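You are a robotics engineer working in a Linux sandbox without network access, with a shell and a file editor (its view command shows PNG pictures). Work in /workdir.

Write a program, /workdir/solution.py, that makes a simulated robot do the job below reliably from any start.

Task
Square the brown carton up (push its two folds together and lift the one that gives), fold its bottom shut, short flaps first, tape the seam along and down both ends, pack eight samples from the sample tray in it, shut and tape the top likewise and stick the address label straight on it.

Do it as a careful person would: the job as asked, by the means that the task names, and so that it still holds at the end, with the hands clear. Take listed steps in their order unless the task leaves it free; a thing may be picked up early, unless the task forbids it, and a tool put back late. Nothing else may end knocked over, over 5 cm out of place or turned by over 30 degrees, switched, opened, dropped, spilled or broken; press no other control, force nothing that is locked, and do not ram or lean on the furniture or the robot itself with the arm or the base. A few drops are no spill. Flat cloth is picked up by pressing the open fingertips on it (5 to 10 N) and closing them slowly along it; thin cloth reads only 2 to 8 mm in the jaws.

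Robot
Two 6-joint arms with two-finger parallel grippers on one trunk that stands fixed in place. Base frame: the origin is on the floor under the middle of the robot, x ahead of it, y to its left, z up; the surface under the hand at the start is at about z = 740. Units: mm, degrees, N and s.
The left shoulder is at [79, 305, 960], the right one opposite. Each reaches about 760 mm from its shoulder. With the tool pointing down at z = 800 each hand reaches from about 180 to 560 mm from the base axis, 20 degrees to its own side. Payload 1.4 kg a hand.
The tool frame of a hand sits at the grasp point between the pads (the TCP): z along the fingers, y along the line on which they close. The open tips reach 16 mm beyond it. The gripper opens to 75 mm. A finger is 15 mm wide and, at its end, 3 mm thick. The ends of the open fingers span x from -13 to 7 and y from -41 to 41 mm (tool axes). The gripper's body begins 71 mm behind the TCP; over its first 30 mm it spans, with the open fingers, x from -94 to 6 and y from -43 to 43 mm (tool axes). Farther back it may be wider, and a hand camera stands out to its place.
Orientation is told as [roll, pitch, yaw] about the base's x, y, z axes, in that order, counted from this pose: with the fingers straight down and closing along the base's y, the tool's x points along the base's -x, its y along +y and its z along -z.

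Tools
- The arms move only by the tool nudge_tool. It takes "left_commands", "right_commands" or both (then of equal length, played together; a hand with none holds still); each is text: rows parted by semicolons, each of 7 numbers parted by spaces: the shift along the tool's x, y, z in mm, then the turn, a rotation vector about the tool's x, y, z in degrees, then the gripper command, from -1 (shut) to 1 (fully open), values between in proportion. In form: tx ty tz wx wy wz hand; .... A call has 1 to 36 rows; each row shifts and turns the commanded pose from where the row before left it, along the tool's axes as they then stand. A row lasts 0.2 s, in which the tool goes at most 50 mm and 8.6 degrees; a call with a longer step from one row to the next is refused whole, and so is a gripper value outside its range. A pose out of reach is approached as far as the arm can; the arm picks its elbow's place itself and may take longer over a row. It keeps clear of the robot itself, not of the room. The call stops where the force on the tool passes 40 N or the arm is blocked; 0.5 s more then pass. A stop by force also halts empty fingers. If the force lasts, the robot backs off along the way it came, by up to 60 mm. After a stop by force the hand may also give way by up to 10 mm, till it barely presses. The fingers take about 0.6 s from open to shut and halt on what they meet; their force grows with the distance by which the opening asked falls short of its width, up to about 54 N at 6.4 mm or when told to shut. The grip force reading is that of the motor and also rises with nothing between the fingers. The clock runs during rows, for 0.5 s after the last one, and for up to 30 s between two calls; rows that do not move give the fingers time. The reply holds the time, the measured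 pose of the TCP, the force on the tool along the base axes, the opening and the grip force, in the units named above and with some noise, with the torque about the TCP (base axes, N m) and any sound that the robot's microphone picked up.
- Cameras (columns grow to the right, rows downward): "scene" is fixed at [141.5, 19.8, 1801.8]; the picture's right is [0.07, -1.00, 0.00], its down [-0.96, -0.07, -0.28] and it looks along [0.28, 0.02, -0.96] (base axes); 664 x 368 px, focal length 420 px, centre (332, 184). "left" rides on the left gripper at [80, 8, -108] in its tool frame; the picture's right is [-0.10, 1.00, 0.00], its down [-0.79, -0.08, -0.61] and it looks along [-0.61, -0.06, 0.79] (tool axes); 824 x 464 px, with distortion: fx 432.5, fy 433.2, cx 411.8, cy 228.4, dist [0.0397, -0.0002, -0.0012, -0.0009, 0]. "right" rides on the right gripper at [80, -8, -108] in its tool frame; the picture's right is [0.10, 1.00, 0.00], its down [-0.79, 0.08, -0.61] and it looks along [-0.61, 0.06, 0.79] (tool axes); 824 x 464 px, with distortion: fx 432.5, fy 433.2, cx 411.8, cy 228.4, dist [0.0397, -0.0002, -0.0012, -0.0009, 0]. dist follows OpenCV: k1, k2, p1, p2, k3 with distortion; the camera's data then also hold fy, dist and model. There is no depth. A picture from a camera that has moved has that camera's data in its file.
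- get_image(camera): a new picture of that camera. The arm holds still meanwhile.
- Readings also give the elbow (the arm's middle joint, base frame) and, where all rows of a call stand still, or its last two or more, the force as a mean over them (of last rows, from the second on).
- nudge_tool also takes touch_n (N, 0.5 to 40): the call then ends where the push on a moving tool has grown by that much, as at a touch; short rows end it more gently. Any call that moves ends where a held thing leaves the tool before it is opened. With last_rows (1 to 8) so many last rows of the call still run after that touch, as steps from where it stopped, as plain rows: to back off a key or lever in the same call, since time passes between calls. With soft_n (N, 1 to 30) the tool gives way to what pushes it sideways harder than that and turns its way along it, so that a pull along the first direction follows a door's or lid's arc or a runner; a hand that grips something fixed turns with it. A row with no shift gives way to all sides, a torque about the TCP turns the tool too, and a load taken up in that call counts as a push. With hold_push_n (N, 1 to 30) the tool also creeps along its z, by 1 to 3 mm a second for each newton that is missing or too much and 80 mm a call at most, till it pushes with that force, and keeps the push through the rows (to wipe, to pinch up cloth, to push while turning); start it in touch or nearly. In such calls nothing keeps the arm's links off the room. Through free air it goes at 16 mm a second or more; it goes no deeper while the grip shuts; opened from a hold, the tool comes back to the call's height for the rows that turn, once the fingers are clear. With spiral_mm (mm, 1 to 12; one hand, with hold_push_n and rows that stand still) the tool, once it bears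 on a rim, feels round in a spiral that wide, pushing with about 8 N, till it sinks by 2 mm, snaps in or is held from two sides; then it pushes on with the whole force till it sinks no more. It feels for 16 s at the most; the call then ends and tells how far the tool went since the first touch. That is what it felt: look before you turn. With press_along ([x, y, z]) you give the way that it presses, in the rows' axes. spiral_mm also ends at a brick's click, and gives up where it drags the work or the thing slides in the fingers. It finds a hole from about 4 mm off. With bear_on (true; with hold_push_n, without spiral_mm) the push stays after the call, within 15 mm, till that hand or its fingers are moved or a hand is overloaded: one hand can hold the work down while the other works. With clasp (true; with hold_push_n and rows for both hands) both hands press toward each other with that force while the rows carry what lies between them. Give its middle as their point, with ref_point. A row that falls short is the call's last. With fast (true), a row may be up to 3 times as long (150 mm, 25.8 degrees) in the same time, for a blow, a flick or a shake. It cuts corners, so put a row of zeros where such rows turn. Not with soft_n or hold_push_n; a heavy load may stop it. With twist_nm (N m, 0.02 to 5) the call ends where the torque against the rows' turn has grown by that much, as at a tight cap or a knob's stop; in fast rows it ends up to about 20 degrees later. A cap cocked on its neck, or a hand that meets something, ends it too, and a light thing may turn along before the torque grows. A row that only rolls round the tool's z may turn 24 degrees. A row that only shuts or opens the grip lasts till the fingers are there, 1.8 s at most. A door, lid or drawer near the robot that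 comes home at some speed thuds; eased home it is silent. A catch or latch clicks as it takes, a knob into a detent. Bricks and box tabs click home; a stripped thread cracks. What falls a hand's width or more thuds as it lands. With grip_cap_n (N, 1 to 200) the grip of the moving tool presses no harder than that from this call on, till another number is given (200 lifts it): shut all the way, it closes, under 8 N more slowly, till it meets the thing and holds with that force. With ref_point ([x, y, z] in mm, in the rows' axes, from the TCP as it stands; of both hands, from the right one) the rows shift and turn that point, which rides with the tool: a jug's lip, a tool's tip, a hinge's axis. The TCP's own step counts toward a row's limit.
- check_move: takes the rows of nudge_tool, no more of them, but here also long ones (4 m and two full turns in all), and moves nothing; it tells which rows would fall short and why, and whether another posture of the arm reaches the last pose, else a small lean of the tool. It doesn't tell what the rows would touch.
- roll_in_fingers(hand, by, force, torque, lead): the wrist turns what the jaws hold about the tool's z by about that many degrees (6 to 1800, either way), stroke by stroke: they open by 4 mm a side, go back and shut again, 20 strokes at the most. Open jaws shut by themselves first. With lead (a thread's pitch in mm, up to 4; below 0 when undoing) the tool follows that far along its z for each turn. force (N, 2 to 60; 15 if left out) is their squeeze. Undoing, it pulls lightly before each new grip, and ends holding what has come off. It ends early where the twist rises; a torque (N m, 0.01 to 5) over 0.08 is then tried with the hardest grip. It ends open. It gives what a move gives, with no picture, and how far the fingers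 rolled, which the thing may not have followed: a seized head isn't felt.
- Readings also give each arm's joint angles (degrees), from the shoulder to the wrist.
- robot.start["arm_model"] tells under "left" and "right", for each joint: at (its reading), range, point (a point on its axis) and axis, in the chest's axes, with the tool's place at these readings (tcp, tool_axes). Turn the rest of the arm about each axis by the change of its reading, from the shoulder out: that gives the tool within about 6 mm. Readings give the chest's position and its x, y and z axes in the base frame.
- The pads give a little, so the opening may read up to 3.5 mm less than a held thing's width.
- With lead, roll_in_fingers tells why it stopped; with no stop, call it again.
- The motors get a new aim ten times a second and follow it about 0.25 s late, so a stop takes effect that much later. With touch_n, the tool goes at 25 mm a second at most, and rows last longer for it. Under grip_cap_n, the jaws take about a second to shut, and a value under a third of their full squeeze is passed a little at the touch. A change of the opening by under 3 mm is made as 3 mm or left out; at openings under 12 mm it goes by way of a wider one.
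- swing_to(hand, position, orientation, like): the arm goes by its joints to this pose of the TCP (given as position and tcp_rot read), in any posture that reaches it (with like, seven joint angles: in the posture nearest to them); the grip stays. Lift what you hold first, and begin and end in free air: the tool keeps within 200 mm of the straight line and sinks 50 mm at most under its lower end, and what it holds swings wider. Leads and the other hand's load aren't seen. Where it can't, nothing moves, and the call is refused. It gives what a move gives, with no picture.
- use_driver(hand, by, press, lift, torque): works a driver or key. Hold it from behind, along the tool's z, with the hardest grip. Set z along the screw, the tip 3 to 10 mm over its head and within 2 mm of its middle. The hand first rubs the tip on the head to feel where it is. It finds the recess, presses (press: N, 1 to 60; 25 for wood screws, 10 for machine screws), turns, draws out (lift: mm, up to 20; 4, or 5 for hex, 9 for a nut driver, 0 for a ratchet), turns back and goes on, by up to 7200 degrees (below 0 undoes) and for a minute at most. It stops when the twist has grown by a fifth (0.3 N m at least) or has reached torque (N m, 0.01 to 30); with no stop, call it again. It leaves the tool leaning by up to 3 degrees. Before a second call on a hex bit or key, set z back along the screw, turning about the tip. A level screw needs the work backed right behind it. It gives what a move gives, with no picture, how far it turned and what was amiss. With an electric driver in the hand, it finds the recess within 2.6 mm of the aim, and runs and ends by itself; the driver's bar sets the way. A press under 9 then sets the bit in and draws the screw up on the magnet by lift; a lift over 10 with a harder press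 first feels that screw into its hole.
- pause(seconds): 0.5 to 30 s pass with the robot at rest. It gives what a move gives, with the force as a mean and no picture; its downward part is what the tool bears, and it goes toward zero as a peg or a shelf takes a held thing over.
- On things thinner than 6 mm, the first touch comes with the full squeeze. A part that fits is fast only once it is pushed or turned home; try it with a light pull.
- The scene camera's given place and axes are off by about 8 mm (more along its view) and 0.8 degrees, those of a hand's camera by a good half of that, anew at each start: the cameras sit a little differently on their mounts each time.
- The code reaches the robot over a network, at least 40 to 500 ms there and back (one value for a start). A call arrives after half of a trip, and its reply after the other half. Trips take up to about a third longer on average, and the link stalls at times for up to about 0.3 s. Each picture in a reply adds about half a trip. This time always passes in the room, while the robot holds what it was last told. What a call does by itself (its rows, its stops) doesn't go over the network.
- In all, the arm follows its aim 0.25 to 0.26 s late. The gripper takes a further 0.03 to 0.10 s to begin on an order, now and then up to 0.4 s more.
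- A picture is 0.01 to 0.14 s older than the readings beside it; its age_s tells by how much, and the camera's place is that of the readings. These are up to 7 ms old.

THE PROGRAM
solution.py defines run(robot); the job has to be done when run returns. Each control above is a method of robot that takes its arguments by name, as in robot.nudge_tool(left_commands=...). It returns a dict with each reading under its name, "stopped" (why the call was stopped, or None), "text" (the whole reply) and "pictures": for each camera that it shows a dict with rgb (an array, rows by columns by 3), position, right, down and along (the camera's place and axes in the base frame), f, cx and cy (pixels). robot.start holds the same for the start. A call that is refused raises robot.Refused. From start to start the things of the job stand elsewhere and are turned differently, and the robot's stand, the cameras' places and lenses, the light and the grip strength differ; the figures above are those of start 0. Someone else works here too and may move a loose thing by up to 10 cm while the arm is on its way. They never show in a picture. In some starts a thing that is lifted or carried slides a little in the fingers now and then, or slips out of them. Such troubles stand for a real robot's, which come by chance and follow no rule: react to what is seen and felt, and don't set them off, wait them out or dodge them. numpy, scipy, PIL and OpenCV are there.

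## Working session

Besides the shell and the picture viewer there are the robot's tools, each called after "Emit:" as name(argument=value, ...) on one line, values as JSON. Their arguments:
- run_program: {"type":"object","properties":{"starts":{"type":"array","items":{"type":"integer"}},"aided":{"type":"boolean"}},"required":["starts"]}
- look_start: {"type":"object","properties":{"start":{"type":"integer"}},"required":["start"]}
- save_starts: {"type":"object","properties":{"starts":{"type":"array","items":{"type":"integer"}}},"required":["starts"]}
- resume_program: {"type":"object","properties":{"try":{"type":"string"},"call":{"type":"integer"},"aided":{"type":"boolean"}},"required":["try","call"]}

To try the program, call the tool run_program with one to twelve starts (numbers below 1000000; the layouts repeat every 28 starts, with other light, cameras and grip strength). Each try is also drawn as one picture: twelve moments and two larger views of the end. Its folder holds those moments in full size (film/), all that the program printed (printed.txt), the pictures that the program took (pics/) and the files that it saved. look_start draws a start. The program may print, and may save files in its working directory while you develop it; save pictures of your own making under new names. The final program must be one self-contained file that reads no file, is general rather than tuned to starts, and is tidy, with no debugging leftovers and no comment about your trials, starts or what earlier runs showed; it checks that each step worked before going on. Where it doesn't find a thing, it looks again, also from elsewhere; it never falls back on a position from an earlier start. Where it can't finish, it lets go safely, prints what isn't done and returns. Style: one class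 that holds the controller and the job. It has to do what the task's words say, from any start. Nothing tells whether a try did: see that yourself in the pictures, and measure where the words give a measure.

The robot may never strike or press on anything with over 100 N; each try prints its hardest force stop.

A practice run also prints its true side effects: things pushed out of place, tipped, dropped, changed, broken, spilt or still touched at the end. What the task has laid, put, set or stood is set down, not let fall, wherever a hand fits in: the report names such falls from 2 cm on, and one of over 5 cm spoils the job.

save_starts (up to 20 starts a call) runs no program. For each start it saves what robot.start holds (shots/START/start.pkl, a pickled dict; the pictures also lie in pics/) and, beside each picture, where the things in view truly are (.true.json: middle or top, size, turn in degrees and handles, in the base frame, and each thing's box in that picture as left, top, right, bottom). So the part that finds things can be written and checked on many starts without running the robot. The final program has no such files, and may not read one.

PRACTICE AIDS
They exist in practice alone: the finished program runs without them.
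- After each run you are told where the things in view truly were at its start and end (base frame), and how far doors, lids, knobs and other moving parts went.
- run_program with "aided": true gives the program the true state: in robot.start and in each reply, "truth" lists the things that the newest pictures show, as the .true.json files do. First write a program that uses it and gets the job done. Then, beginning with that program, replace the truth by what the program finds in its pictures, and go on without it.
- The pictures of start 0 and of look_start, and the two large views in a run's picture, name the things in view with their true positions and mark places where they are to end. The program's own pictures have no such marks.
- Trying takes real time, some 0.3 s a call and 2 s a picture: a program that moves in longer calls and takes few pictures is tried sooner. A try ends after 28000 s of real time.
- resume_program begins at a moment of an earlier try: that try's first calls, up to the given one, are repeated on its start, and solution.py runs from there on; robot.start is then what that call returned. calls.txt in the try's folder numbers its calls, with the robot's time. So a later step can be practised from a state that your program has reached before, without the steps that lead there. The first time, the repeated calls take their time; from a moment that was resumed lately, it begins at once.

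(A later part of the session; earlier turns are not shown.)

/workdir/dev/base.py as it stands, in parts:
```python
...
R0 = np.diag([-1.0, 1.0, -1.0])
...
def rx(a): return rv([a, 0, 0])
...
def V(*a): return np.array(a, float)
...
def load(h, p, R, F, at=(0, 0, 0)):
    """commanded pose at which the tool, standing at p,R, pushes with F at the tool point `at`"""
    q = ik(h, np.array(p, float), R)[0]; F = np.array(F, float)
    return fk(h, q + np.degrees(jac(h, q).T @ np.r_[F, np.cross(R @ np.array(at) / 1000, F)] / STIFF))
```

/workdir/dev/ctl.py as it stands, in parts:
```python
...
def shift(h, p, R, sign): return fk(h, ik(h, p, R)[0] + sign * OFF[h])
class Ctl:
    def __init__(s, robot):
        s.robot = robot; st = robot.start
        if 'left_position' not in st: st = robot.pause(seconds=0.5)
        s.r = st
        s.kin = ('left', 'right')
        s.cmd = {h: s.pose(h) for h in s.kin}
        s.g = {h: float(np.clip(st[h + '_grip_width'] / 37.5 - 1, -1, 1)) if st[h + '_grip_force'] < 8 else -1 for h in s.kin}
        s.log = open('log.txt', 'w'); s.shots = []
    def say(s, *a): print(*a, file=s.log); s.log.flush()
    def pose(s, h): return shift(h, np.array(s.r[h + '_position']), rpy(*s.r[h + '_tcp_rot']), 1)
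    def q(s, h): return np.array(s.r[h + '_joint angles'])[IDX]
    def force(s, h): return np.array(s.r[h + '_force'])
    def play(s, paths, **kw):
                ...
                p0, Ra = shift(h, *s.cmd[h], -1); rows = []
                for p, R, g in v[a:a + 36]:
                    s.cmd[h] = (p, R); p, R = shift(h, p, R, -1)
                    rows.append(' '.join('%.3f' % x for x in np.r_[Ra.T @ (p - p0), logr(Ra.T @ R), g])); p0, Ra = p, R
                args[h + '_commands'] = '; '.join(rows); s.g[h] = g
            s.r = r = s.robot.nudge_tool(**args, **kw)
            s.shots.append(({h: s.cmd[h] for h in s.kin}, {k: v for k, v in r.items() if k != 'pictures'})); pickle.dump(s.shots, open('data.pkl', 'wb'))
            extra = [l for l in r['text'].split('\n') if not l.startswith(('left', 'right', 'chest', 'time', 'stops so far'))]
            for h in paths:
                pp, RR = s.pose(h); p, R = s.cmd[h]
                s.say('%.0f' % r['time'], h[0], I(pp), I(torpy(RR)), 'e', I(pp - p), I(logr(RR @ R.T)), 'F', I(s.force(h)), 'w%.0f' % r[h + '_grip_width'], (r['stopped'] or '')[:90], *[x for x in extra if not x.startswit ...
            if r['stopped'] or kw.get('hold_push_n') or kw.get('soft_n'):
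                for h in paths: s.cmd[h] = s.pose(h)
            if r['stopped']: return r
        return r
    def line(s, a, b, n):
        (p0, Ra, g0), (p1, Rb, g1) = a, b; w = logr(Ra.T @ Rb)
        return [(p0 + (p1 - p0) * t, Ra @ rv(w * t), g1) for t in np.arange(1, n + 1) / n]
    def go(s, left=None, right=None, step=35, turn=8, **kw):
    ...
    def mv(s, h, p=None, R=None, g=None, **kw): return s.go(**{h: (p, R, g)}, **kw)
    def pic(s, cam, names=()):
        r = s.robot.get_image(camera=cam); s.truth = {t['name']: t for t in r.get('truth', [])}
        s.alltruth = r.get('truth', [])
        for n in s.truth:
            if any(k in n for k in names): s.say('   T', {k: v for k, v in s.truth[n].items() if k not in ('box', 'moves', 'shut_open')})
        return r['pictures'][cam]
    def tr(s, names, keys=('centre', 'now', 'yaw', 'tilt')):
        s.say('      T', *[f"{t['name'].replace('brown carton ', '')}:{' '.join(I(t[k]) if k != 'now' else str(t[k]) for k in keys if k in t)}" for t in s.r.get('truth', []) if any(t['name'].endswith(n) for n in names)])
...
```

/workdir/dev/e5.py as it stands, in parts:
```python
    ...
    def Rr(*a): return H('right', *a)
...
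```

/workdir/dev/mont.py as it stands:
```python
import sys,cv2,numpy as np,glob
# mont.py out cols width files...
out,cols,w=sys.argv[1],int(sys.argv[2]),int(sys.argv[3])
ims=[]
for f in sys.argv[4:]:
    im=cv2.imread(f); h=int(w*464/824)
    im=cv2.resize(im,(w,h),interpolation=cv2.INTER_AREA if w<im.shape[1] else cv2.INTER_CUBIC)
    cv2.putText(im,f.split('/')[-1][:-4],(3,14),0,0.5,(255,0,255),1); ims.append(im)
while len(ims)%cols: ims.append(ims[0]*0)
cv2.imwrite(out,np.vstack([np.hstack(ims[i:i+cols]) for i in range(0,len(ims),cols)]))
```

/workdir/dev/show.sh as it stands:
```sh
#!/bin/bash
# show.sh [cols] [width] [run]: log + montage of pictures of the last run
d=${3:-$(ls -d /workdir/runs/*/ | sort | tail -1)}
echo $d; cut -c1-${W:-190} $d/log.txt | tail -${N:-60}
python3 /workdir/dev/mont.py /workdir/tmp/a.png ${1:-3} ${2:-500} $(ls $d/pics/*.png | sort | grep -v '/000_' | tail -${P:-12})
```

```bash
cd /workdir && N=30 dev/show.sh 2 660
```

```text
/workdir/runs/016_start25/
3 l 396,131,874 -20,0,0 e -2,1,0 0,0,0 F -3,1,0 w0 
3 r 398,-282,871 20,0,0 e 0,-1,0 0,0,0 F -3,1,0 w0 
4 l 399,131,767 -20,0,0 e 1,1,1 0,0,0 F 0,-1,1 w0 
4 r 398,-279,766 21,0,0 e 0,3,4 1,0,0 F -1,1,5 w0 
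6 l 399,131,761 -20,0,0 e 1,1,1 0,0,0 F -2,0,1 w0 
6 r 398,-274,762 22,0,0 e 0,7,6 2,0,0 F 0,2,8 w0 
    746 [400.5 122.6 746.6] [ 400.  -265.6  748.3]
7 l 399,131,758 -20,0,0 e 1,0,1 0,0,0 F 0,0,0 w0 
7 r 398,-274,761 23,0,0 e 0,8,8 3,0,0 F -3,3,10 w0 
    743 [400.6 122.5 743.6] [ 399.8 -264.8  747.5]
8 l 399,131,756 -20,0,0 e 1,1,1 0,0,0 F 0,1,0 w0 
8 r 398,-272,760 23,0,0 e 0,9,9 3,0,0 F -1,4,12 w0 
    741 [400.6 122.7 742.2] [ 399.7 -263.5  746.4]
9 l 399,131,755 -20,0,0 e 1,0,2 0,0,0 F -1,1,4 w0 
9 r 398,-272,759 23,0,0 e 0,10,10 3,0,0 F -2,2,15 w0 
    739 [400.7 122.3 741.3] [ 400.1 -262.7  745.5]
10 l 398,130,755 -20,0,0 e 0,0,4 0,0,0 F 1,2,8 w0 
10 r 398,-270,758 24,0,0 e 0,11,11 4,0,0 F -4,2,16 w0 
    737 [400.3 121.9 741. ] [ 400.  -261.2  744.6]
12 l 398,130,755 -20,0,0 e 0,0,6 0,0,0 F 1,3,9 w0 
12 r 398,-270,757 24,0,0 e 0,11,12 4,0,0 F -2,4,18 w0 
    735 [400.2 121.8 740.7] [ 399.9 -260.9  743.7]
3.5 8.7 [np.float64(6.3), np.float64(10.7)] [('1,0,0', '401,15,748', 2.0), ('0,0,-1', '401,15,748', 2.0), ('-1,-1,0', '401,15,748', 2.0)]
```

```bash
cd /workdir && cat > dev/lay.py <<'EOF'
import json, glob, numpy as np, cv2, pickle
L={}
for s in range(28):
    T={}
    for f in sorted(glob.glob(f'shots/{s}/pics/*.true.json')):
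        t=json.load(open(f))
        for x in (t if isinstance(t,list) else t.get('things',t)):
            if x['name']=='sample': T.setdefault('samples',set()).add(tuple(x['centre']))
            else: T[x['name']]=x
    L[s]=T
pickle.dump(L,open('dev/layouts.pkl','wb'))
ims=[]
k=0.21
def P(p): return (int(150-p[1]*k), int(205-p[0]*k))
def rect(im,c,sx,sy,yaw,col):
    a=np.radians(yaw); u=np.array([np.cos(a),np.sin(a)]); v=np.array([-u[1],u[0]]); c=np.array(c[:2])
    cv2.polylines(im,[np.array([P(c+i*u*sx/2+j*v*sy/2) for i,j in((1,1),(1,-1),(-1,-1),(-1,1))])],True,col,1,cv2.LINE_AA)
for s,T in L.items():
    im=np.full((215,290,3),255,np.uint8)
    for y in (300,-300): cv2.circle(im,P((60,y)),5,(0,0,0),-1); cv2.circle(im,P((60,y)),int(485*k),(200,200,200),1)
    if 'address label' in T:
        lx,ly=T['address label']['centre'][:2]
        rect(im,(lx-5,ly+73),340,290,0,(255,0,0)); rect(im,(lx-9,ly+146),307,125,0,(0,0,255)); rect(im,(lx,ly),114,76,0,(0,0,0)); rect(im,(lx+392,ly+594),193,420,0,(0,150,0))
        cv2.line(im,P((lx-200,700)),P((lx-200,-700)),(120,120,120),1)
    if 'brown carton' in T:
        c=T['brown carton']; a=np.radians(c['yaw']); cc=np.array(c['centre'][:2])+75*np.array([np.cos(a),np.sin(a)]); rect(im,cc,370,261,c['yaw'],(0,100,180))
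    if 'sample tray' in T: t=T['sample tray']; rect(im,t['centre'],190,330,t['yaw'],(255,0,0))
    for p in T.get('samples',()): cv2.circle(im,P(p),4,(0,0,255),-1)
    cv2.putText(im,str(s),(3,14),0,0.5,(0,0,0),1); cv2.rectangle(im,(0,0),(289,214),(0,0,0),1); ims.append(im)
ims+= [ims[0]*0]*2
cv2.imwrite('tmp/a.png',np.vstack([np.hstack(ims[i:i+6]) for i in range(0,30,6)]))
EOF
python3 dev/lay.py
```

```text
(no output)
```

View /workdir/tmp/a.png

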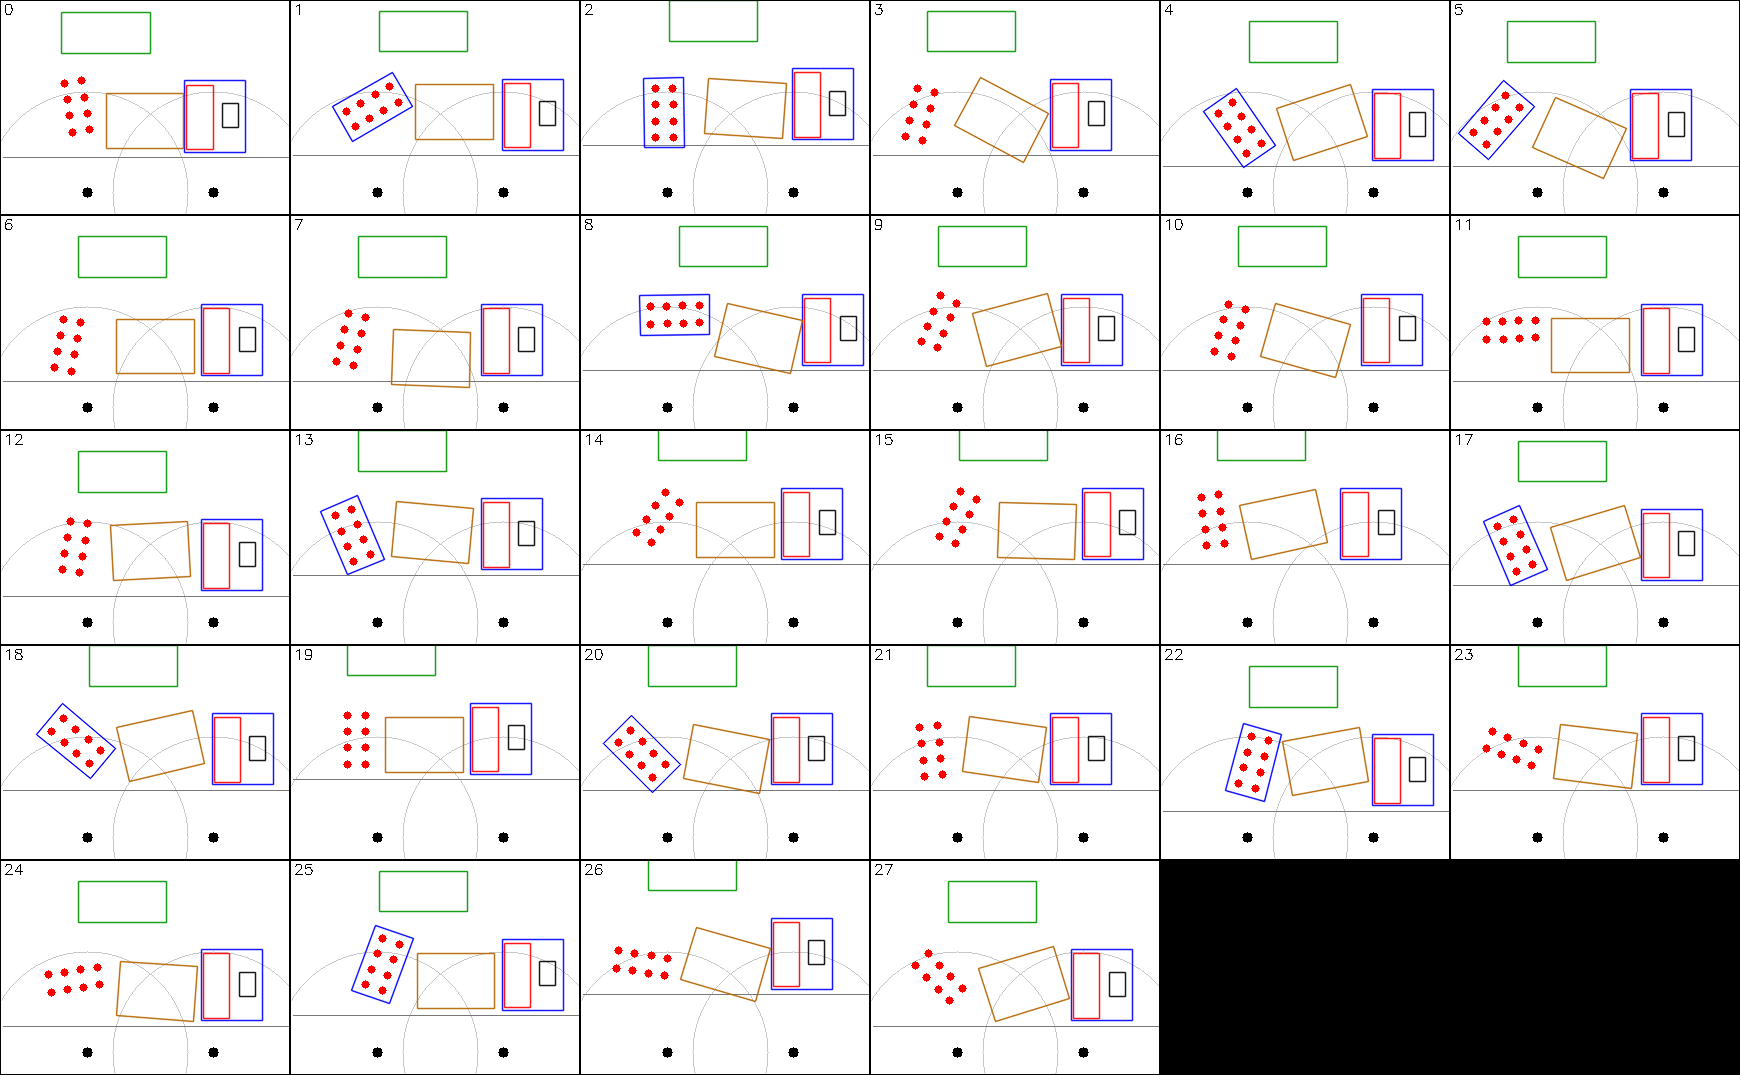

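```bash
cd /workdir; for d in runs/00[1-7]* runs/010*; do echo $d $(ls $d/pics/*.png | wc -l); done; python3 dev/mont.py tmp/a.png 5 330 $(ls runs/005_start0/pics/*.png runs/006_start0/pics/*.png | grep -v /000_ | head -30)
```

```text
runs/003_start2 3
runs/004_start0 16
runs/005_start0 6
runs/006_start0 16
runs/007_start6 26
runs/010_start6 10
```

View /workdir/tmp/a.png

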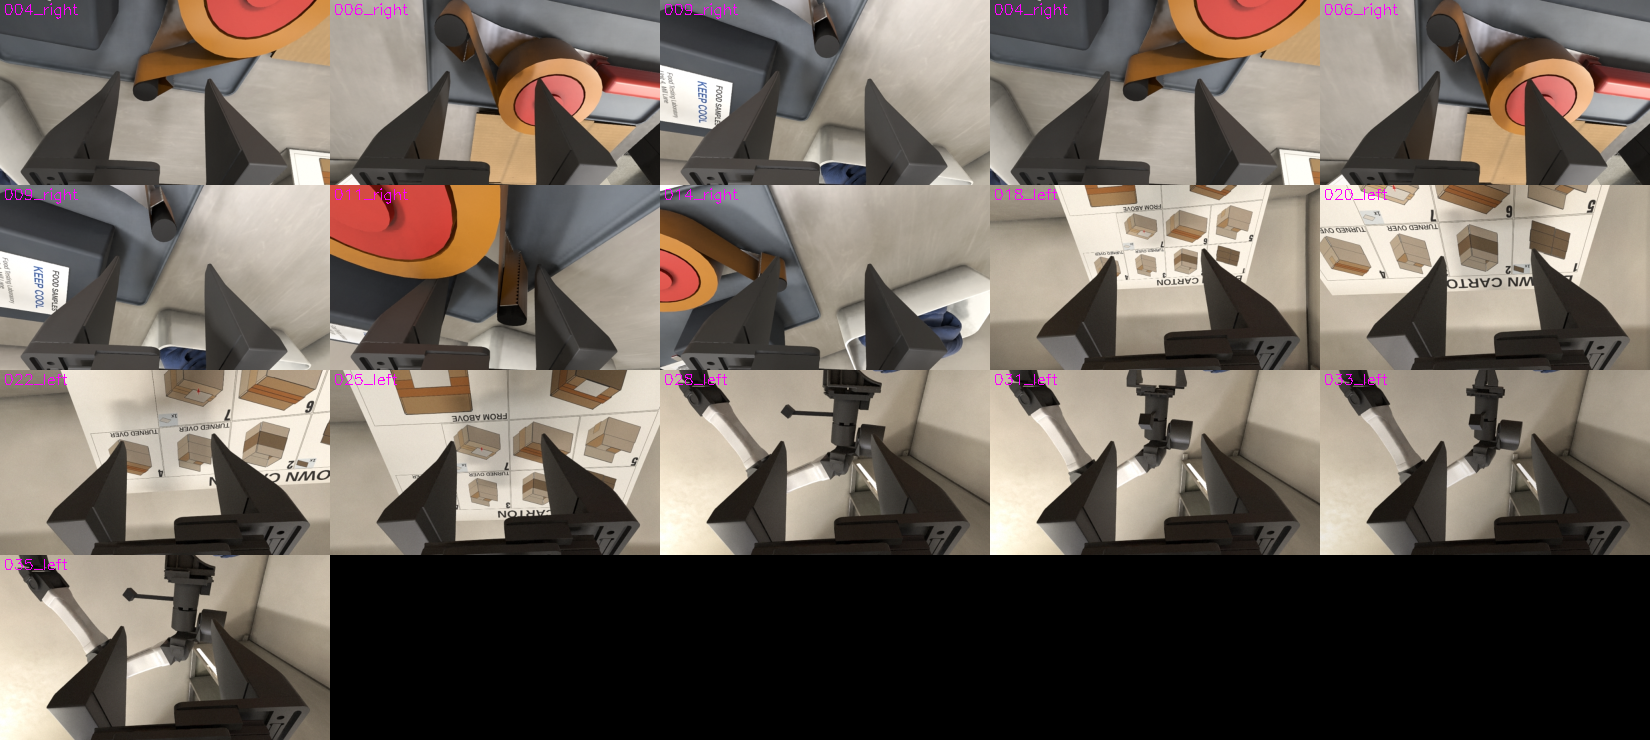

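```bash
cd /workdir && python3 - <<'EOF'
s=open('dev/e5.py').read()
s=s.replace("x=400","x=362").replace("    a = 20\n","""    a = 6
    c.go(right=Rr(-275, 860, a, 0, 400)); c.go(right=Rr(-275, 744, a, 0, 400)); c.go(right=Rr(-238, 744, a, 0, 400), step=8); c.go(right=Rr(-248, 760, a, 0, 400))
    a = 20
""").replace("122","146").replace("-273","-249")
open('dev/e5.py','w').write(s)
EOF
cat dev/base.py dev/ctl.py dev/e5.py > solution.py
```

```text
(no output)
```

Emit:
run_program(starts=[25], aided=true)

```text
start 25: the program ran to its end; ended at 32 s after 26 calls; force stops 0; side effects: fs carton is still touched; fs carton right is still touched; fs carton back is still touched; picture: runs/017_start25/film.png
truly, at the start (base frame, mm): brown carton middle [400.0, -1.0, 742.0], turned -90.0 degrees; sample middle [501.0, 221.0, 768.0], turned 72.0 degrees; brown carton inside top [350.0, -1.0, 818.0], turned -90.0 degrees; sample middle [457.0, 327.0, 768.0], turned 68.0 degrees; sample middle [383.0, 354.0, 768.0], turned 82.0 degrees; sample middle [575.0, 195.0, 768.0], turned 58.0 degrees; sample middle [355.0, 275.0, 768.0], turned 75.0 degrees; sample middle [428.0, 248.0, 768.0], turned 61.0 degrees; sample middle [530.0, 300.0, 768.0], turned 79.0 degrees; sample middle [603.0, 274.0, 768.0], turned 65.0 degrees; address label middle [435.0, -514.0, 820.0], turned -90.0 degrees; brown carton front bottom flap middle [306.0, -1.0, 742.0], turned to 0.0 degrees (shut 90.0, open 0.0); brown carton left bottom flap middle [310.0, 34.0, 748.0], turned to 0.0 degrees (shut 90.0, open 0.0); brown carton back bottom flap middle [306.0, -151.0, 751.0], turned to 0.0 degrees (shut 90.0, open 0.0); brown carton left wall middle [400.0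, 34.0, 748.0], turned to 2.0 degrees (shut 90.0, open 0.0); sample tray middle [479.0, 274.0, 746.0], turned 70.0 degrees
truly, at the end (base frame, mm): brown carton middle [399.0, 22.0, 742.0], turned -90.0 degrees; sample middle [501.0, 221.0, 768.0], turned 72.0 degrees; brown carton inside top [349.0, 22.0, 819.0], turned -90.0 degrees; sample middle [457.0, 327.0, 768.0], turned 68.0 degrees; sample middle [575.0, 195.0, 768.0], turned 58.0 degrees; sample middle [428.0, 248.0, 768.0], turned 61.0 degrees; sample middle [530.0, 300.0, 768.0], turned 79.0 degrees; sample middle [603.0, 274.0, 768.0], turned 65.0 degrees; address label middle [435.0, -514.0, 820.0], turned -90.0 degrees; brown carton left wall middle [399.0, 57.0, 753.0], turned to 5.4 degrees (shut 90.0, open 0.0); brown carton right wall middle [399.0, -163.0, 749.0], turned to 5.4 degrees (shut 90.0, open 0.0); brown carton left bottom flap middle [309.0, 57.0, 753.0], turned to 0.0 degrees (shut 90.0, open 0.0); brown carton right bottom flap middle [309.0, -163.0, 749.0], turned to -0.1 degrees (shut 90.0, open 0.0); brown carton back wall middle [399.0, -128.0, 760.0], turned to 174.6 degrees (shut 90.0, open 0.0); brown carton front bottom flap middle [305.0, 22.0, 742.0], turned to 0.0 degrees (shut 90.0, open 0.0); brown carton back bottom flap middle [305.0, -128.0, 760.0], turned to 0.0 degrees (shut 90.0, open 0.0)
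truly, parts that move: brown carton front bottom flap turns from 90 (shut) to 0 (open) degrees: 0 at the start, 0 to 0 on the way, 0 at the end; brown carton left bottom flap turns from 90 (shut) to 0 (open) degrees: 0 at the start, 0 to 0 on the way, 0 at the end; brown carton back bottom flap turns from 90 (shut) to 0 (open) degrees: 0 at the start, 0 to 0 on the way, 0 at the end; brown carton left wall turns from 90 (shut) to 0 (open) degrees: 2 at the start, 2 to 5.4 on the way, 5.4 at the end; brown carton back wall turns from 90 (shut) to 0 (open) degrees: 178 at the start, 174.6 to 178 on the way, 174.6 at the end; brown carton back top flap turns from 90 (shut) to 0 (open) degrees: 0 at the start, 0 to 0 on the way, 0 at the end; brown carton right wall turns from 90 (shut) to 0 (open) degrees: 5.4 at the start, 5.4 to 5.4 on the way, 5.4 at the end; brown carton right bottom flap turns from 90 (shut) to 0 (open) degrees: -0.1 at the start, -0.1 to -0.1 on the way, -0.1 at the end
```

```bash
cd /workdir && N=26 dev/show.sh 2 660
```

```text
/workdir/runs/017_start25/
6 r 399,-244,756 6,0,0 e 1,-1,0 0,0,0 F -2,0,0 w0 
7 r 398,-252,770 6,0,0 e 0,1,-2 0,0,0 F 1,0,-2 w0 
8 l 360,155,875 -20,0,0 e 0,1,1 0,0,0 F -2,0,0 w0 
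8 r 361,-258,869 20,0,0 e 1,-1,-1 0,0,0 F 2,0,0 w0 
10 l 361,155,767 -20,0,0 e 1,0,1 0,0,0 F 0,1,1 w0 
10 r 360,-257,763 20,0,0 e 0,0,0 0,0,0 F -1,1,2 w0 
12 l 360,155,761 -20,0,0 e 0,0,1 0,0,0 F -1,0,2 w0 
12 r 360,-258,757 20,0,0 e 0,-1,0 0,0,0 F -2,0,0 w0 
    746 [362.3 146.6 746.6] [ 361.7 -249.7  742.7]
13 l 360,155,758 -20,0,0 e 0,1,1 0,0,0 F -1,1,0 w0 
13 r 360,-258,754 20,0,0 e 0,0,1 0,0,0 F -2,0,0 w0 
    743 [362.3 146.8 743.8] [ 362.2 -249.4  739.8]
14 l 360,155,756 -20,0,0 e 0,1,1 0,0,0 F 0,0,4 w0 
14 r 360,-257,753 20,0,0 e 0,0,1 0,0,0 F -1,0,1 w0 
    741 [362.4 146.8 741.7] [ 362.4 -249.2  738.7]
15 l 360,154,755 -20,0,0 e 0,0,2 0,0,0 F -2,1,6 w0 
15 r 360,-257,751 20,0,0 e 0,1,2 0,0,0 F -1,0,6 w0 
    739 [362.  145.8 741.1] [ 362.  -248.5  737.3]
16 l 360,154,755 -20,0,0 e 0,0,4 0,0,0 F -2,3,9 w0 
16 r 360,-257,751 20,0,0 e 0,1,4 0,0,0 F -1,-2,9 w0 
    737 [361.9 145.7 740.9] [ 361.9 -248.2  737.2]
17 l 360,154,755 -20,0,0 e 0,0,6 0,0,0 F -1,4,13 w0 
17 r 360,-257,751 21,0,-1 e 0,1,5 1,0,-1 F 0,-3,14 w0 
    735 [361.8 145.9 740.6] [ 361.7 -248.1  736.8]
3.5 8.7 [np.float64(6.4), np.float64(9.0)] [('-1,8,0', '399,56,749', 2.0), ('-2,16,1', '399,56,750', 2.0), ('2,21,1', '399,56,750', 2.1)]
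3.5 10.5 [np.float64(3.9), np.float64(10.6)] [('0,7,0', '398,57,749', 2.0), ('0,15,0', '399,57,751', 3.8), ('-2,22,-2', '399,57,753', 5.3)]
```

```bash
cd /workdir
grep -h "blocked" runs/012_start25/calls.txt | head -2 | cut -c1-400; tail -2 runs/017_start25/calls.txt | cut -c1-200; python3 - <<'EOF'
import pickle
d=pickle.load(open('runs/012_start25/data.pkl','rb'))
seen=set()
for c,r in d:
    if r['stopped'] and r['stopped'][25:60] not in seen: seen.add(r['stopped'][25:60]); print(r['stopped'])
print(d[-1][1].keys())
EOF
```

```text
25 31.9 s get_image
26 32.2 s get_image
stopped in row 12 (left hand): the force on the tool changed by as much as was asked; the commanded pose now lies on the row's line, as far along as the tool got
stopped in row 15 (right hand): the force on the tool changed by as much as was asked; the commanded pose now lies on the row's line, as far along as the tool got
stopped in row 3 (right hand): the arm was blocked (hand on something outside); the commanded pose is now the measured one
dict_keys(['stopped', 'text', 'time', 'left_position', 'left_tcp_rot', 'left_force', 'left_torque', 'left_grip_width', 'left_grip_force', 'left_joint angles', 'left_elbow', 'right_position', 'right_tcp_rot', 'right_force', 'right_torque', 'right_grip_width', 'right_grip_force', 'right_joint angles', 'right_elbow', "right joints allow a turn about the tool's z of", 'chest position', 'chest axes', 'stops so far', 'truth'])
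```

```bash
cd /workdir && python3 - <<'EOF'
s=open('dev/ctl.py').read()
s=s.replace("""class Ctl:
    def __init__(s, robot):
        s.robot = robot; st = robot.start
        if 'left_position' not in st: st = robot.pause(seconds=0.5)
""","""class Count:
    def __init__(s, robot, ctl): s.r, s.c, s.n, s.st = robot, ctl, RESUME[0] if RESUME else 0, {}
    def __getattr__(s, k):
        def f(**kw):
            r = getattr(s.r, k)(**kw); s.n += 1; s.keep(); return r
        return f
    def keep(s):
        if hasattr(s.c, 'g'):
            s.st[s.n] = (s.n, {h: [x.tolist() for x in v] for h, v in s.c.cmd.items()}, {h: float(v) for h, v in s.c.g.items()}); pickle.dump(s.st, open('states.pkl', 'wb'))
class Ctl:
    def __init__(s, robot):
        st = robot.start; s.robot = robot = Count(robot, s)
        if 'left_position' not in st: st = robot.pause(seconds=0.5)
""").replace("""        s.log = open""","""        if RESUME: s.cmd = {h: tuple(np.array(x) for x in v) for h, v in RESUME[1].items()}; s.g = RESUME[2]
        s.quiet = False
        s.log = open""").replace("""            for h in paths:
                pp, RR""","""            for h in (() if s.quiet and not r['stopped'] else paths):
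                pp, RR""").replace("""                for h in paths: s.cmd[h] = s.pose(h)
""","""                for h in paths: s.cmd[h] = s.pose(h)
                s.robot.keep()
""").replace("s.say('%.0f' % r['time'], h[0]","s.say('#%d' % s.robot.n, h[0]")
s+='''    def T(s, name): return ([t for t in s.r.get('truth', []) if t['name'].endswith(name)] + [None])[0]
    def ang(s):
        for t in s.r['truth']:
            if t['name'].endswith('wall'): return round(180 - t['now'], 1) if 'back' in t['name'] else t['now']
    def flaps(s): return ' '.join('%s%s:%.0f' % (t['name'].split()[2][0], t['name'].split()[3][0], t['now']) for t in s.r['truth'] if t['name'].endswith('flap'))
'''
open('dev/ctl.py','w').write(s)
open('dev/b.sh','w').write('''#!/bin/bash
# b.sh exp [run call]: build solution.py
cd /workdir
if [ -n "$2" ]; then python3 -c "
import pickle,glob
print('RESUME =', pickle.load(open(glob.glob('runs/$2*/states.pkl')[0],'rb'))[$3])" > tmp/res.py; else echo 'RESUME = None' > tmp/res.py; fi
cat dev/base.py tmp/res.py dev/ctl.py dev/$1.py > solution.py
''')
EOF
chmod +x dev/b.sh
cat > dev/e6.py <<'EOF'
dz = {'left': 0, 'right': -3.7}
TT = {'left': V(-2, -3, 16), 'right': V(-2, 3, 16)}
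def H(h, y, z, a, F=0, x=385, slope=0):
    s = -1 if h == 'left' else 1
    R = rx(s * a) @ R0; t = TT[h]
    return load(h, V(x, y, z + dz[h]) - R @ t, R, s * F * V(0, np.cos(slope), -np.sin(slope)), t) + (-1,)
def L(*a, **k): return H('left', *a, **k)
def Rr(*a, **k): return H('right', *a, **k)
def run(robot):
    c = Ctl(robot); c.quiet = True
    a = 6
    c.go(right=Rr(-275, 860, a, 0, 400)); c.go(right=Rr(-275, 744, a, 0, 400)); c.go(right=Rr(-238, 744, a, 0, 400), step=8); c.go(right=Rr(-248, 760, a, 0, 400))
    a = 20
    c.go(left=L(146, 860, a), right=Rr(-249, 860, a))
    c.go(left=L(146, 752, a), right=Rr(-249, 752, a)); c.pic('scene')
    c.go(left=L(146, 742, a), right=Rr(-249, 749, a))
    y = c.T('left wall')['centre'][1] + 75
    c.go(left=L(y, 742, a, 2), right=Rr(y - 370, 749, a, 2), step=4)
    c.quiet = False
    c.go(left=L(y, 742, a, 10), right=Rr(y - 370, 752, a, 10), step=10)
    for th, F in ((5, 20), (10, 20), (20, 15), (35, 12), (50, 10), (70, 8), (90, 8), (100, 8)):
        cy, cz = 220 + 150 * np.cos(np.radians(th)), 150 * np.sin(np.radians(th)); sl = np.arctan2(cz, cy)
        c.go(left=L(y, 742, a + th / 10, F, slope=sl * 0), right=Rr(y - cy, 743.5 + cz, a, F, slope=sl), step=8); c.say(th, c.ang(), c.flaps()); c.tr(['left wall'])
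    c.pic('right'); c.pic('left'); c.pic('scene')
    for th in (90, 80, 70, 60, 45, 30):
        cy, cz = 225 + 150 * np.cos(np.radians(th)), 150 * np.sin(np.radians(th)) - 10
        c.go(right=Rr(y - cy, 743.5 + cz, a), step=8); c.say(th, c.ang(), c.flaps())
    c.pic('scene')
EOF
dev/b.sh e6
```

```text
(no output)
```

Emit:
run_program(starts=[25], aided=true)

```text
start 25: the program ran to its end; ended at 38 s after 28 calls; force stops 0; side effects: fs carton right is still touched; fs carton back is still touched; fs carton left is still touched; picture: runs/018_start25/film.png
truly, at the start (base frame, mm): brown carton middle [400.0, -1.0, 742.0], turned -90.0 degrees; sample middle [501.0, 221.0, 768.0], turned 72.0 degrees; brown carton inside top [350.0, -1.0, 818.0], turned -90.0 degrees; sample middle [457.0, 327.0, 768.0], turned 68.0 degrees; sample middle [383.0, 354.0, 768.0], turned 82.0 degrees; sample middle [575.0, 195.0, 768.0], turned 58.0 degrees; sample middle [355.0, 275.0, 768.0], turned 75.0 degrees; sample middle [428.0, 248.0, 768.0], turned 61.0 degrees; sample middle [530.0, 300.0, 768.0], turned 79.0 degrees; sample middle [603.0, 274.0, 768.0], turned 65.0 degrees; address label middle [435.0, -514.0, 820.0], turned -90.0 degrees; brown carton front bottom flap middle [306.0, -1.0, 742.0], turned to 0.0 degrees (shut 90.0, open 0.0); brown carton left bottom flap middle [310.0, 34.0, 748.0], turned to 0.0 degrees (shut 90.0, open 0.0); brown carton back bottom flap middle [306.0, -151.0, 751.0], turned to 0.0 degrees (shut 90.0, open 0.0); brown carton left wall middle [400.0, 34.0, 748.0], turned to 2.0 degrees (shut 90.0, open 0.0); sample tray middle [479.0, 274.0, 746.0], turned 70.0 degrees
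truly, at the end (base frame, mm): brown carton middle [398.0, 13.0, 742.0], turned -91.0 degrees; brown carton inside top [348.0, 14.0, 818.0], turned -91.0 degrees; sample middle [457.0, 327.0, 768.0], turned 68.0 degrees; sample middle [575.0, 195.0, 768.0], turned 58.0 degrees; sample middle [355.0, 275.0, 768.0], turned 75.0 degrees; sample middle [428.0, 248.0, 768.0], turned 61.0 degrees; sample middle [530.0, 300.0, 768.0], turned 79.0 degrees; sample middle [603.0, 274.0, 768.0], turned 65.0 degrees; address label middle [435.0, -514.0, 820.0], turned -90.0 degrees; brown carton left wall middle [398.0, 56.0, 777.0], turned to 25.3 degrees (shut 90.0, open 0.0); brown carton right wall middle [394.0, -166.0, 774.0], turned to 25.3 degrees (shut 90.0, open 0.0); brown carton left bottom flap middle [309.0, 58.0, 777.0], turned to 0.0 degrees (shut 90.0, open 0.0); brown carton back wall middle [395.0, -123.0, 810.0], turned to 154.8 degrees (shut 90.0, open 0.0); brown carton right bottom flap middle [304.0, -164.0, 774.0], turned to -0.0 degrees (shut 90.0, open 0.0); brown carton left top flap middle [488.0, 54.0, 777.0], turned to 1.3 degrees (shut 90.0, open 0.0); brown carton front bottom flap middle [304.0, 15.0, 742.0], turned to 0.2 degrees (shut 90.0, open 0.0)
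truly, parts that move: brown carton front bottom flap turns from 90 (shut) to 0 (open) degrees: 0 at the start, 0 to 0.2 on the way, 0.2 at the end; brown carton left bottom flap turns from 90 (shut) to 0 (open) degrees: 0 at the start, 0 to 0 on the way, 0 at the end; brown carton back bottom flap turns from 90 (shut) to 0 (open) degrees: 0 at the start, 0 to 0 on the way, 0 at the end; brown carton left wall turns from 90 (shut) to 0 (open) degrees: 2 at the start, 2 to 111.9 on the way, 25.3 at the end; brown carton back wall turns from 90 (shut) to 0 (open) degrees: 178 at the start, 68.1 to 178 on the way, 154.8 at the end; brown carton back top flap turns from 90 (shut) to 0 (open) degrees: 0 at the start, 0 to 0 on the way, 0 at the end; brown carton left top flap turns from 90 (shut) to 0 (open) degrees: 0 at the start, 0 to 3.2 on the way, 1.3 at the end; brown carton right wall turns from 90 (shut) to 0 (open) degrees: 111.9 at the start, 25.3 to 111.9 on the way, 25.3 at the end
```

```bash
cd /workdir && N=50 dev/show.sh 2 600
```

```text
/workdir/runs/018_start25/
#10 l 385,133,758 -21,0,0 e -2,21,-9 7,0,0 F -1,8,0 w0 
#10 r 383,-244,763 21,0,0 e 1,-21,-10 -6,-1,1 F 2,-8,0 w0 
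#11 l 384,131,759 -22,0,0 e -5,42,-22 14,0,0 F -2,19,0 w0 
#11 r 383,-241,767 22,0,0 e 3,-42,-22 -14,-2,2 F 2,-17,-2 w0 
5 4.4 lb:0 lt:0
      T left wall:400,56,751 4.4
#12 l 384,131,759 -23,0,0 e -4,42,-22 14,0,0 F 0,16,-1 w0 
#12 r 383,-240,779 22,0,0 e 2,-42,-22 -13,-2,2 F 0,-17,0 w0 
10 9.2 lb:0 lt:0
      T left wall:400,57,758 9.2
#13 l 385,134,757 -23,0,0 e -3,32,-16 11,0,0 F 0,12,-1 w0 
#13 r 383,-233,804 22,0,0 e 1,-30,-14 -9,-1,2 F 2,-13,1 w0 
20 19.2 lb:0 lt:0 fb:0
      T left wall:400,62,770 19.2
#14 l 384,135,756 -24,-1,0 e -2,25,-14 8,-1,0 F -1,10,1 w0 
#14 r 384,-216,839 21,0,0 e 0,-22,-10 -7,-1,1 F 0,-9,3 w0 
35 34.3 lb:0 lt:0 fb:0
      T left wall:400,71,788 34.3
#15 l 384,137,756 -25,-1,0 e -1,22,-11 7,-1,0 F -1,8,0 w0 
#15 r 384,-191,867 22,0,0 e -1,-17,-7 -5,0,1 F 0,-8,4 w0 
50 49.2 lb:0 lt:0 fb:0
      T left wall:400,85,802 49.2
#16 l 385,137,757 -28,-1,0 e 0,16,-8 5,-1,0 F 0,6,0 w0 
#16 r 385,-143,897 22,0,0 e -1,-8,-1 -2,0,0 F -1,-3,4 w0 
70 72.4 lb:0 lt:0 bb:0
      T left wall:400,109,818 72.4
#17 l 385,131,760 -32,0,0 e 0,8,-4 3,0,0 F -1,3,-1 w0 
#17 r 384,-89,905 23,0,0 e -3,-4,0 -1,0,0 F 3,-2,4 w0 
90 97.6 lb:0 lt:2 bb:0
      T left wall:400,132,826 97.6
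#18 l 385,130,760 -33,0,1 e 1,7,-4 2,0,1 F 2,4,-1 w0 
#18 r 381,-70,899 21,1,0 e -6,-10,-3 -2,1,0 F -4,-6,0 w0 
100 111.9 lb:0 lt:3 bb:0
      T left wall:402,132,827 111.9
#22 r 383,-93,901 23,0,0 e 0,10,8 3,0,0 F -2,1,7 w0 
90 102.2 lb:0 rb:-0 rt:-0 bb:0 fb:0
#23 r 382,-115,903 25,1,-1 e -1,15,11 5,1,-1 F 2,0,14 w0 
80 94.0 lb:0 rb:-0 rt:-0 bb:0 fb:0
#24 r 380,-139,901 26,1,-1 e -3,15,16 6,1,-1 F 0,-3,18 w0 
70 84.2 lb:0 rb:-0 rt:-0 bb:0 fb:0
#25 r 376,-170,891 24,2,-1 e -7,8,17 4,2,-1 F 0,-10,28 w0 
60 71.3 lb:0 rb:-0 rt:-0 bb:0 fb:0
#26 r 376,-220,850 17,2,0 e -7,-11,0 -3,1,0 F -2,-4,5 w0 
45 39.8 lb:0 rb:-0 rt:-0 fb:0 bb:0
#27 r 380,-239,818 18,1,0 e -3,-6,-1 -2,1,0 F 0,-2,3 w0 
30 25.3 lb:0 rb:-0 rt:-0 fb:0 bb:0
```

```bash
cd /workdir && sed -n '1,8p' dev/e6.py > dev/h.py && (cat dev/h.py; cat <<'EOF'
def run(robot):
    c = Ctl(robot)
    c.pic('scene')
    p, R = c.cmd['right']
    for d in ((-10, 6), (-25, 10), (-50, 10), (-80, 5), (-120, 0), (-160, 0)):
        c.mv('right', p + V(0, *d), step=6); c.say(d, c.ang(), c.flaps())
    for i in range(3):
        c.r = c.robot.pause(seconds=2); c.say(c.ang())
    c.pic('right'); c.pic('left'); c.pic('scene')
EOF
) > dev/e7.py; dev/b.sh e7 018 18
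```

```text
(no output)
```

Emit:
resume_program(try="018_start25", call=18, aided=true)

```text
start 25: the program ran to its end; ended at 47 s after 13 calls; force stops 0; side effects: fs carton left is still touched; picture: runs/019_start25/film.png
truly, at the start (base frame, mm): brown carton middle [400.0, -1.0, 742.0], turned -90.0 degrees; sample middle [501.0, 221.0, 768.0], turned 72.0 degrees; brown carton inside top [350.0, -1.0, 818.0], turned -90.0 degrees; sample middle [457.0, 327.0, 768.0], turned 68.0 degrees; sample middle [383.0, 354.0, 768.0], turned 82.0 degrees; sample middle [575.0, 195.0, 768.0], turned 58.0 degrees; sample middle [355.0, 275.0, 768.0], turned 75.0 degrees; sample middle [428.0, 248.0, 768.0], turned 61.0 degrees; sample middle [530.0, 300.0, 768.0], turned 79.0 degrees; sample middle [603.0, 274.0, 768.0], turned 65.0 degrees; address label middle [435.0, -514.0, 820.0], turned -90.0 degrees; brown carton front bottom flap middle [306.0, -1.0, 742.0], turned to 0.0 degrees (shut 90.0, open 0.0); brown carton left bottom flap middle [310.0, 34.0, 748.0], turned to 0.0 degrees (shut 90.0, open 0.0); brown carton back bottom flap middle [306.0, -151.0, 751.0], turned to 0.0 degrees (shut 90.0, open 0.0); brown carton left wall middle [400.0, 34.0, 748.0], turned to 2.0 degrees (shut 90.0, open 0.0); sample tray middle [479.0, 274.0, 746.0], turned 70.0 degrees
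truly, at the end (base frame, mm): brown carton middle [398.0, 7.0, 745.0], turned -91.0 degrees; sample middle [501.0, 221.0, 768.0], turned 72.0 degrees; brown carton inside top [348.0, 5.0, 822.0], turned -91.0 degrees; sample middle [457.0, 327.0, 768.0], turned 68.0 degrees; sample middle [575.0, 195.0, 768.0], turned 58.0 degrees; sample middle [355.0, 275.0, 768.0], turned 75.0 degrees; sample middle [428.0, 248.0, 768.0], turned 61.0 degrees; sample middle [530.0, 300.0, 768.0], turned 79.0 degrees; sample middle [603.0, 274.0, 768.0], turned 65.0 degrees; address label middle [435.0, -514.0, 820.0], turned -90.0 degrees; brown carton left wall middle [399.0, 70.0, 810.0], turned to 51.8 degrees (shut 90.0, open 0.0); brown carton left bottom flap middle [309.0, 71.0, 810.0], turned to 0.0 degrees (shut 90.0, open 0.0); brown carton right wall middle [395.0, -153.0, 800.0], turned to 51.8 degrees (shut 90.0, open 0.0); brown carton left top flap middle [488.0, 68.0, 809.0], turned to 1.4 degrees (shut 90.0, open 0.0); brown carton back wall middle [396.0, -90.0, 864.0], turned to 128.2 degrees (shut 90.0, open 0.0); brown carton front bottom flap middle [304.0, 8.0, 745.0], turned to 0.1 degrees (shut 90.0, open 0.0)
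truly, parts that move: brown carton front bottom flap turns from 90 (shut) to 0 (open) degrees: 0 at the start, 0 to 0.1 on the way, 0.1 at the end; brown carton left bottom flap turns from 90 (shut) to 0 (open) degrees: 0 at the start, 0 to 0 on the way, 0 at the end; brown carton back bottom flap turns from 90 (shut) to 0 (open) degrees: 0 at the start, 0 to 0 on the way, 0 at the end; brown carton left wall turns from 90 (shut) to 0 (open) degrees: 2 at the start, 2 to 111.9 on the way, 51.8 at the end; brown carton back wall turns from 90 (shut) to 0 (open) degrees: 178 at the start, 68.1 to 178 on the way, 128.2 at the end; brown carton back top flap turns from 90 (shut) to 0 (open) degrees: 0 at the start, 0 to 0 on the way, 0 at the end; brown carton left top flap turns from 90 (shut) to 0 (open) degrees: 0 at the start, 0 to 3.2 on the way, 1.4 at the end; brown carton right wall turns from 90 (shut) to 0 (open) degrees: 111.9 at the start, 51.8 to 111.9 on the way, 51.8 at the end
```

```bash
cd /workdir && N=50 dev/show.sh 2 600; python3 dev/mont.py tmp/a.png 2 700 runs/018_start25/pics/0{19,20,21}* $(ls runs/019*/pics/*right.png | tail -1) 2>&1 | tail -1;  ls runs/018_start25/pics/*.png
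```

```text
/workdir/runs/019_start25/
#20 r 384,-76,904 21,0,0 e -3,-6,-5 -2,1,0 F 0,-1,-1 w0 
(-10, 6) 108.0 lb:0 lt:2
#21 r 386,-87,909 22,0,0 e 0,-3,-3 -1,0,0 F 2,0,1 w0 
(-25, 10) 99.9 lb:0 lt:1
#22 r 388,-111,910 23,0,0 e 1,-2,-3 -1,0,0 F 1,0,0 w0 
(-50, 10) 91.1 lb:0 rb:-0
#23 r 388,-140,907 23,-1,0 e 1,-1,-1 0,0,0 F 0,1,0 w0 
(-80, 5) 53.1 lb:0 bb:0
#24 r 388,-179,901 23,-1,0 e 1,1,-2 0,0,0 F 2,0,0 w0 
(-120, 0) 51.9 lb:0 lt:1
#25 r 388,-218,902 23,-1,0 e 1,1,0 0,0,0 F -2,0,0 w0 
(-160, 0) 51.8 lb:0 lt:1
51.8
51.8
51.8
AttributeError: 'NoneType' object has no attribute 'shape'
runs/018_start25/pics/000_left.png
runs/018_start25/pics/000_right.png
runs/018_start25/pics/000_scene.png
runs/018_start25/pics/008_scene.png
runs/018_start25/pics/023_right.png
runs/018_start25/pics/024_left.png
runs/018_start25/pics/025_scene.png
runs/018_start25/pics/033_scene.png
```

```bash
cd /workdir
(cat dev/h.py; cat <<'EOF'
def run(robot):
    c = Ctl(robot); c.pic('scene')
    y = 126
    def C(th, pre=0): return y - 220 - (150 - pre) * np.cos(np.radians(th)), 743.5 + (150 - pre) * np.sin(np.radians(th))
    y -= 90
    c.go(left=L(y, 742, 25, 6), right=Rr(*C(70, 1), 20, 4), step=8); c.say(c.ang()); c.tr(['left wall'])
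    for th in (85, 100): c.go(left=L(y, 742, 28, 4), right=Rr(*C(th, 3), 15, 2), step=8); c.say(c.ang())
    c.go(left=[L(y + 15, 760, 28), L(y + 40, 930, 28), L(y + 200, 930, 0)]); c.say(c.ang()); c.tr(['left wall'])
    c.go(right=[Rr(*C(th, 2), 10) for th in (110, 120)], step=8); c.say(c.ang())
    c.go(right=[Rr(*C(th, 2), 10) for th in (128, 135)], step=8); c.say(c.ang()); c.tr(['left wall'])
    c.pic('scene')
    c.go(right=[Rr(*C(th, -4), 10) for th in (125, 115, 105, 95, 85, 75, 65)], step=5); c.say(c.ang())
    c.go(right=Rr(y - 240, 930, 10)); c.say(c.ang()); c.tr(['left wall'])
    c.pic('scene')
EOF
) > dev/e7.py; dev/b.sh e7 018 16
```

```text
(no output)
```

Emit:
resume_program(try="018_start25", call=16, aided=true)

```text
start 25: the program ran to its end; ended at 49 s after 12 calls; force stops 0; side effects: none; picture: runs/020_start25/film.png
truly, at the start (base frame, mm): brown carton middle [400.0, -1.0, 742.0], turned -90.0 degrees; sample middle [501.0, 221.0, 768.0], turned 72.0 degrees; brown carton inside top [350.0, -1.0, 818.0], turned -90.0 degrees; sample middle [457.0, 327.0, 768.0], turned 68.0 degrees; sample middle [383.0, 354.0, 768.0], turned 82.0 degrees; sample middle [575.0, 195.0, 768.0], turned 58.0 degrees; sample middle [355.0, 275.0, 768.0], turned 75.0 degrees; sample middle [428.0, 248.0, 768.0], turned 61.0 degrees; sample middle [530.0, 300.0, 768.0], turned 79.0 degrees; sample middle [603.0, 274.0, 768.0], turned 65.0 degrees; address label middle [435.0, -514.0, 820.0], turned -90.0 degrees; brown carton front bottom flap middle [306.0, -1.0, 742.0], turned to 0.0 degrees (shut 90.0, open 0.0); brown carton left bottom flap middle [310.0, 34.0, 748.0], turned to 0.0 degrees (shut 90.0, open 0.0);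 brown carton back bottom flap middle [306.0, -151.0, 751.0], turned to 0.0 degrees (shut 90.0, open 0.0); brown carton left wall middle [400.0, 34.0, 748.0], turned to 2.0 degrees (shut 90.0, open 0.0); sample tray middle [479.0, 274.0, 746.0], turned 70.0 degrees
truly, at the end (base frame, mm): brown carton middle [397.0, -76.0, 742.0], turned -91.0 degrees; sample middle [501.0, 221.0, 768.0], turned 72.0 degrees; sample middle [457.0, 327.0, 768.0], turned 68.0 degrees; sample middle [383.0, 354.0, 768.0], turned 82.0 degrees; sample middle [575.0, 195.0, 768.0], turned 58.0 degrees; sample middle [355.0, 275.0, 768.0], turned 75.0 degrees; sample middle [428.0, 248.0, 768.0], turned 61.0 degrees; sample middle [530.0, 300.0, 768.0], turned 79.0 degrees; sample middle [603.0, 274.0, 768.0], turned 65.0 degrees; address label middle [435.0, -514.0, 820.0], turned -90.0 degrees; brown carton back wall middle [397.0, -95.0, 894.0], turned to 97.5 degrees (shut 90.0, open 0.0); brown carton right wall middle [395.0, -197.0, 818.0], turned to 82.5 degrees (shut 90.0, open 0.0); brown carton back bottom flap middle [303.0, -93.0, 894.0], turned to 0.0 degrees (shut 90.0, open 0.0); brown carton right bottom flap middle [305.0, -195.0, 818.0], turned to -0.0 degrees (shut 90.0, open 0.0); brown carton back top flap middle [491.0, -97.0, 894.0], turned to 0.0 degrees (shut 90.0, open 0.0); brown carton right top flap middle [485.0, -199.0, 818.0], turned to -0.0 degrees (shut 90.0, open 0.0)
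truly, parts that move: brown carton front bottom flap turns from 90 (shut) to 0 (open) degrees: 0 at the start, 0 to 0 on the way, 0 at the end; brown carton left bottom flap turns from 90 (shut) to 0 (open) degrees: 0 at the start, 0 to 0 on the way, 0 at the end; brown carton back bottom flap turns from 90 (shut) to 0 (open) degrees: 0 at the start, 0 to 0 on the way, 0 at the end; brown carton left wall turns from 90 (shut) to 0 (open) degrees: 2 at the start, 2 to 102.8 on the way, 102.8 at the end; brown carton back wall turns from 90 (shut) to 0 (open) degrees: 178 at the start, 45 to 178 on the way, 97.5 at the end; brown carton back top flap turns from 90 (shut) to 0 (open) degrees: 0 at the start, 0 to 0 on the way, 0 at the end; brown carton left top flap turns from 90 (shut) to 0 (open) degrees: 0 at the start, 0 to 4.1 on the way, 4.1 at the end; brown carton right bottom flap turns from 90 (shut) to 0 (open) degrees: -0 at the start, -0 to -0 on the way, -0 at the end
```

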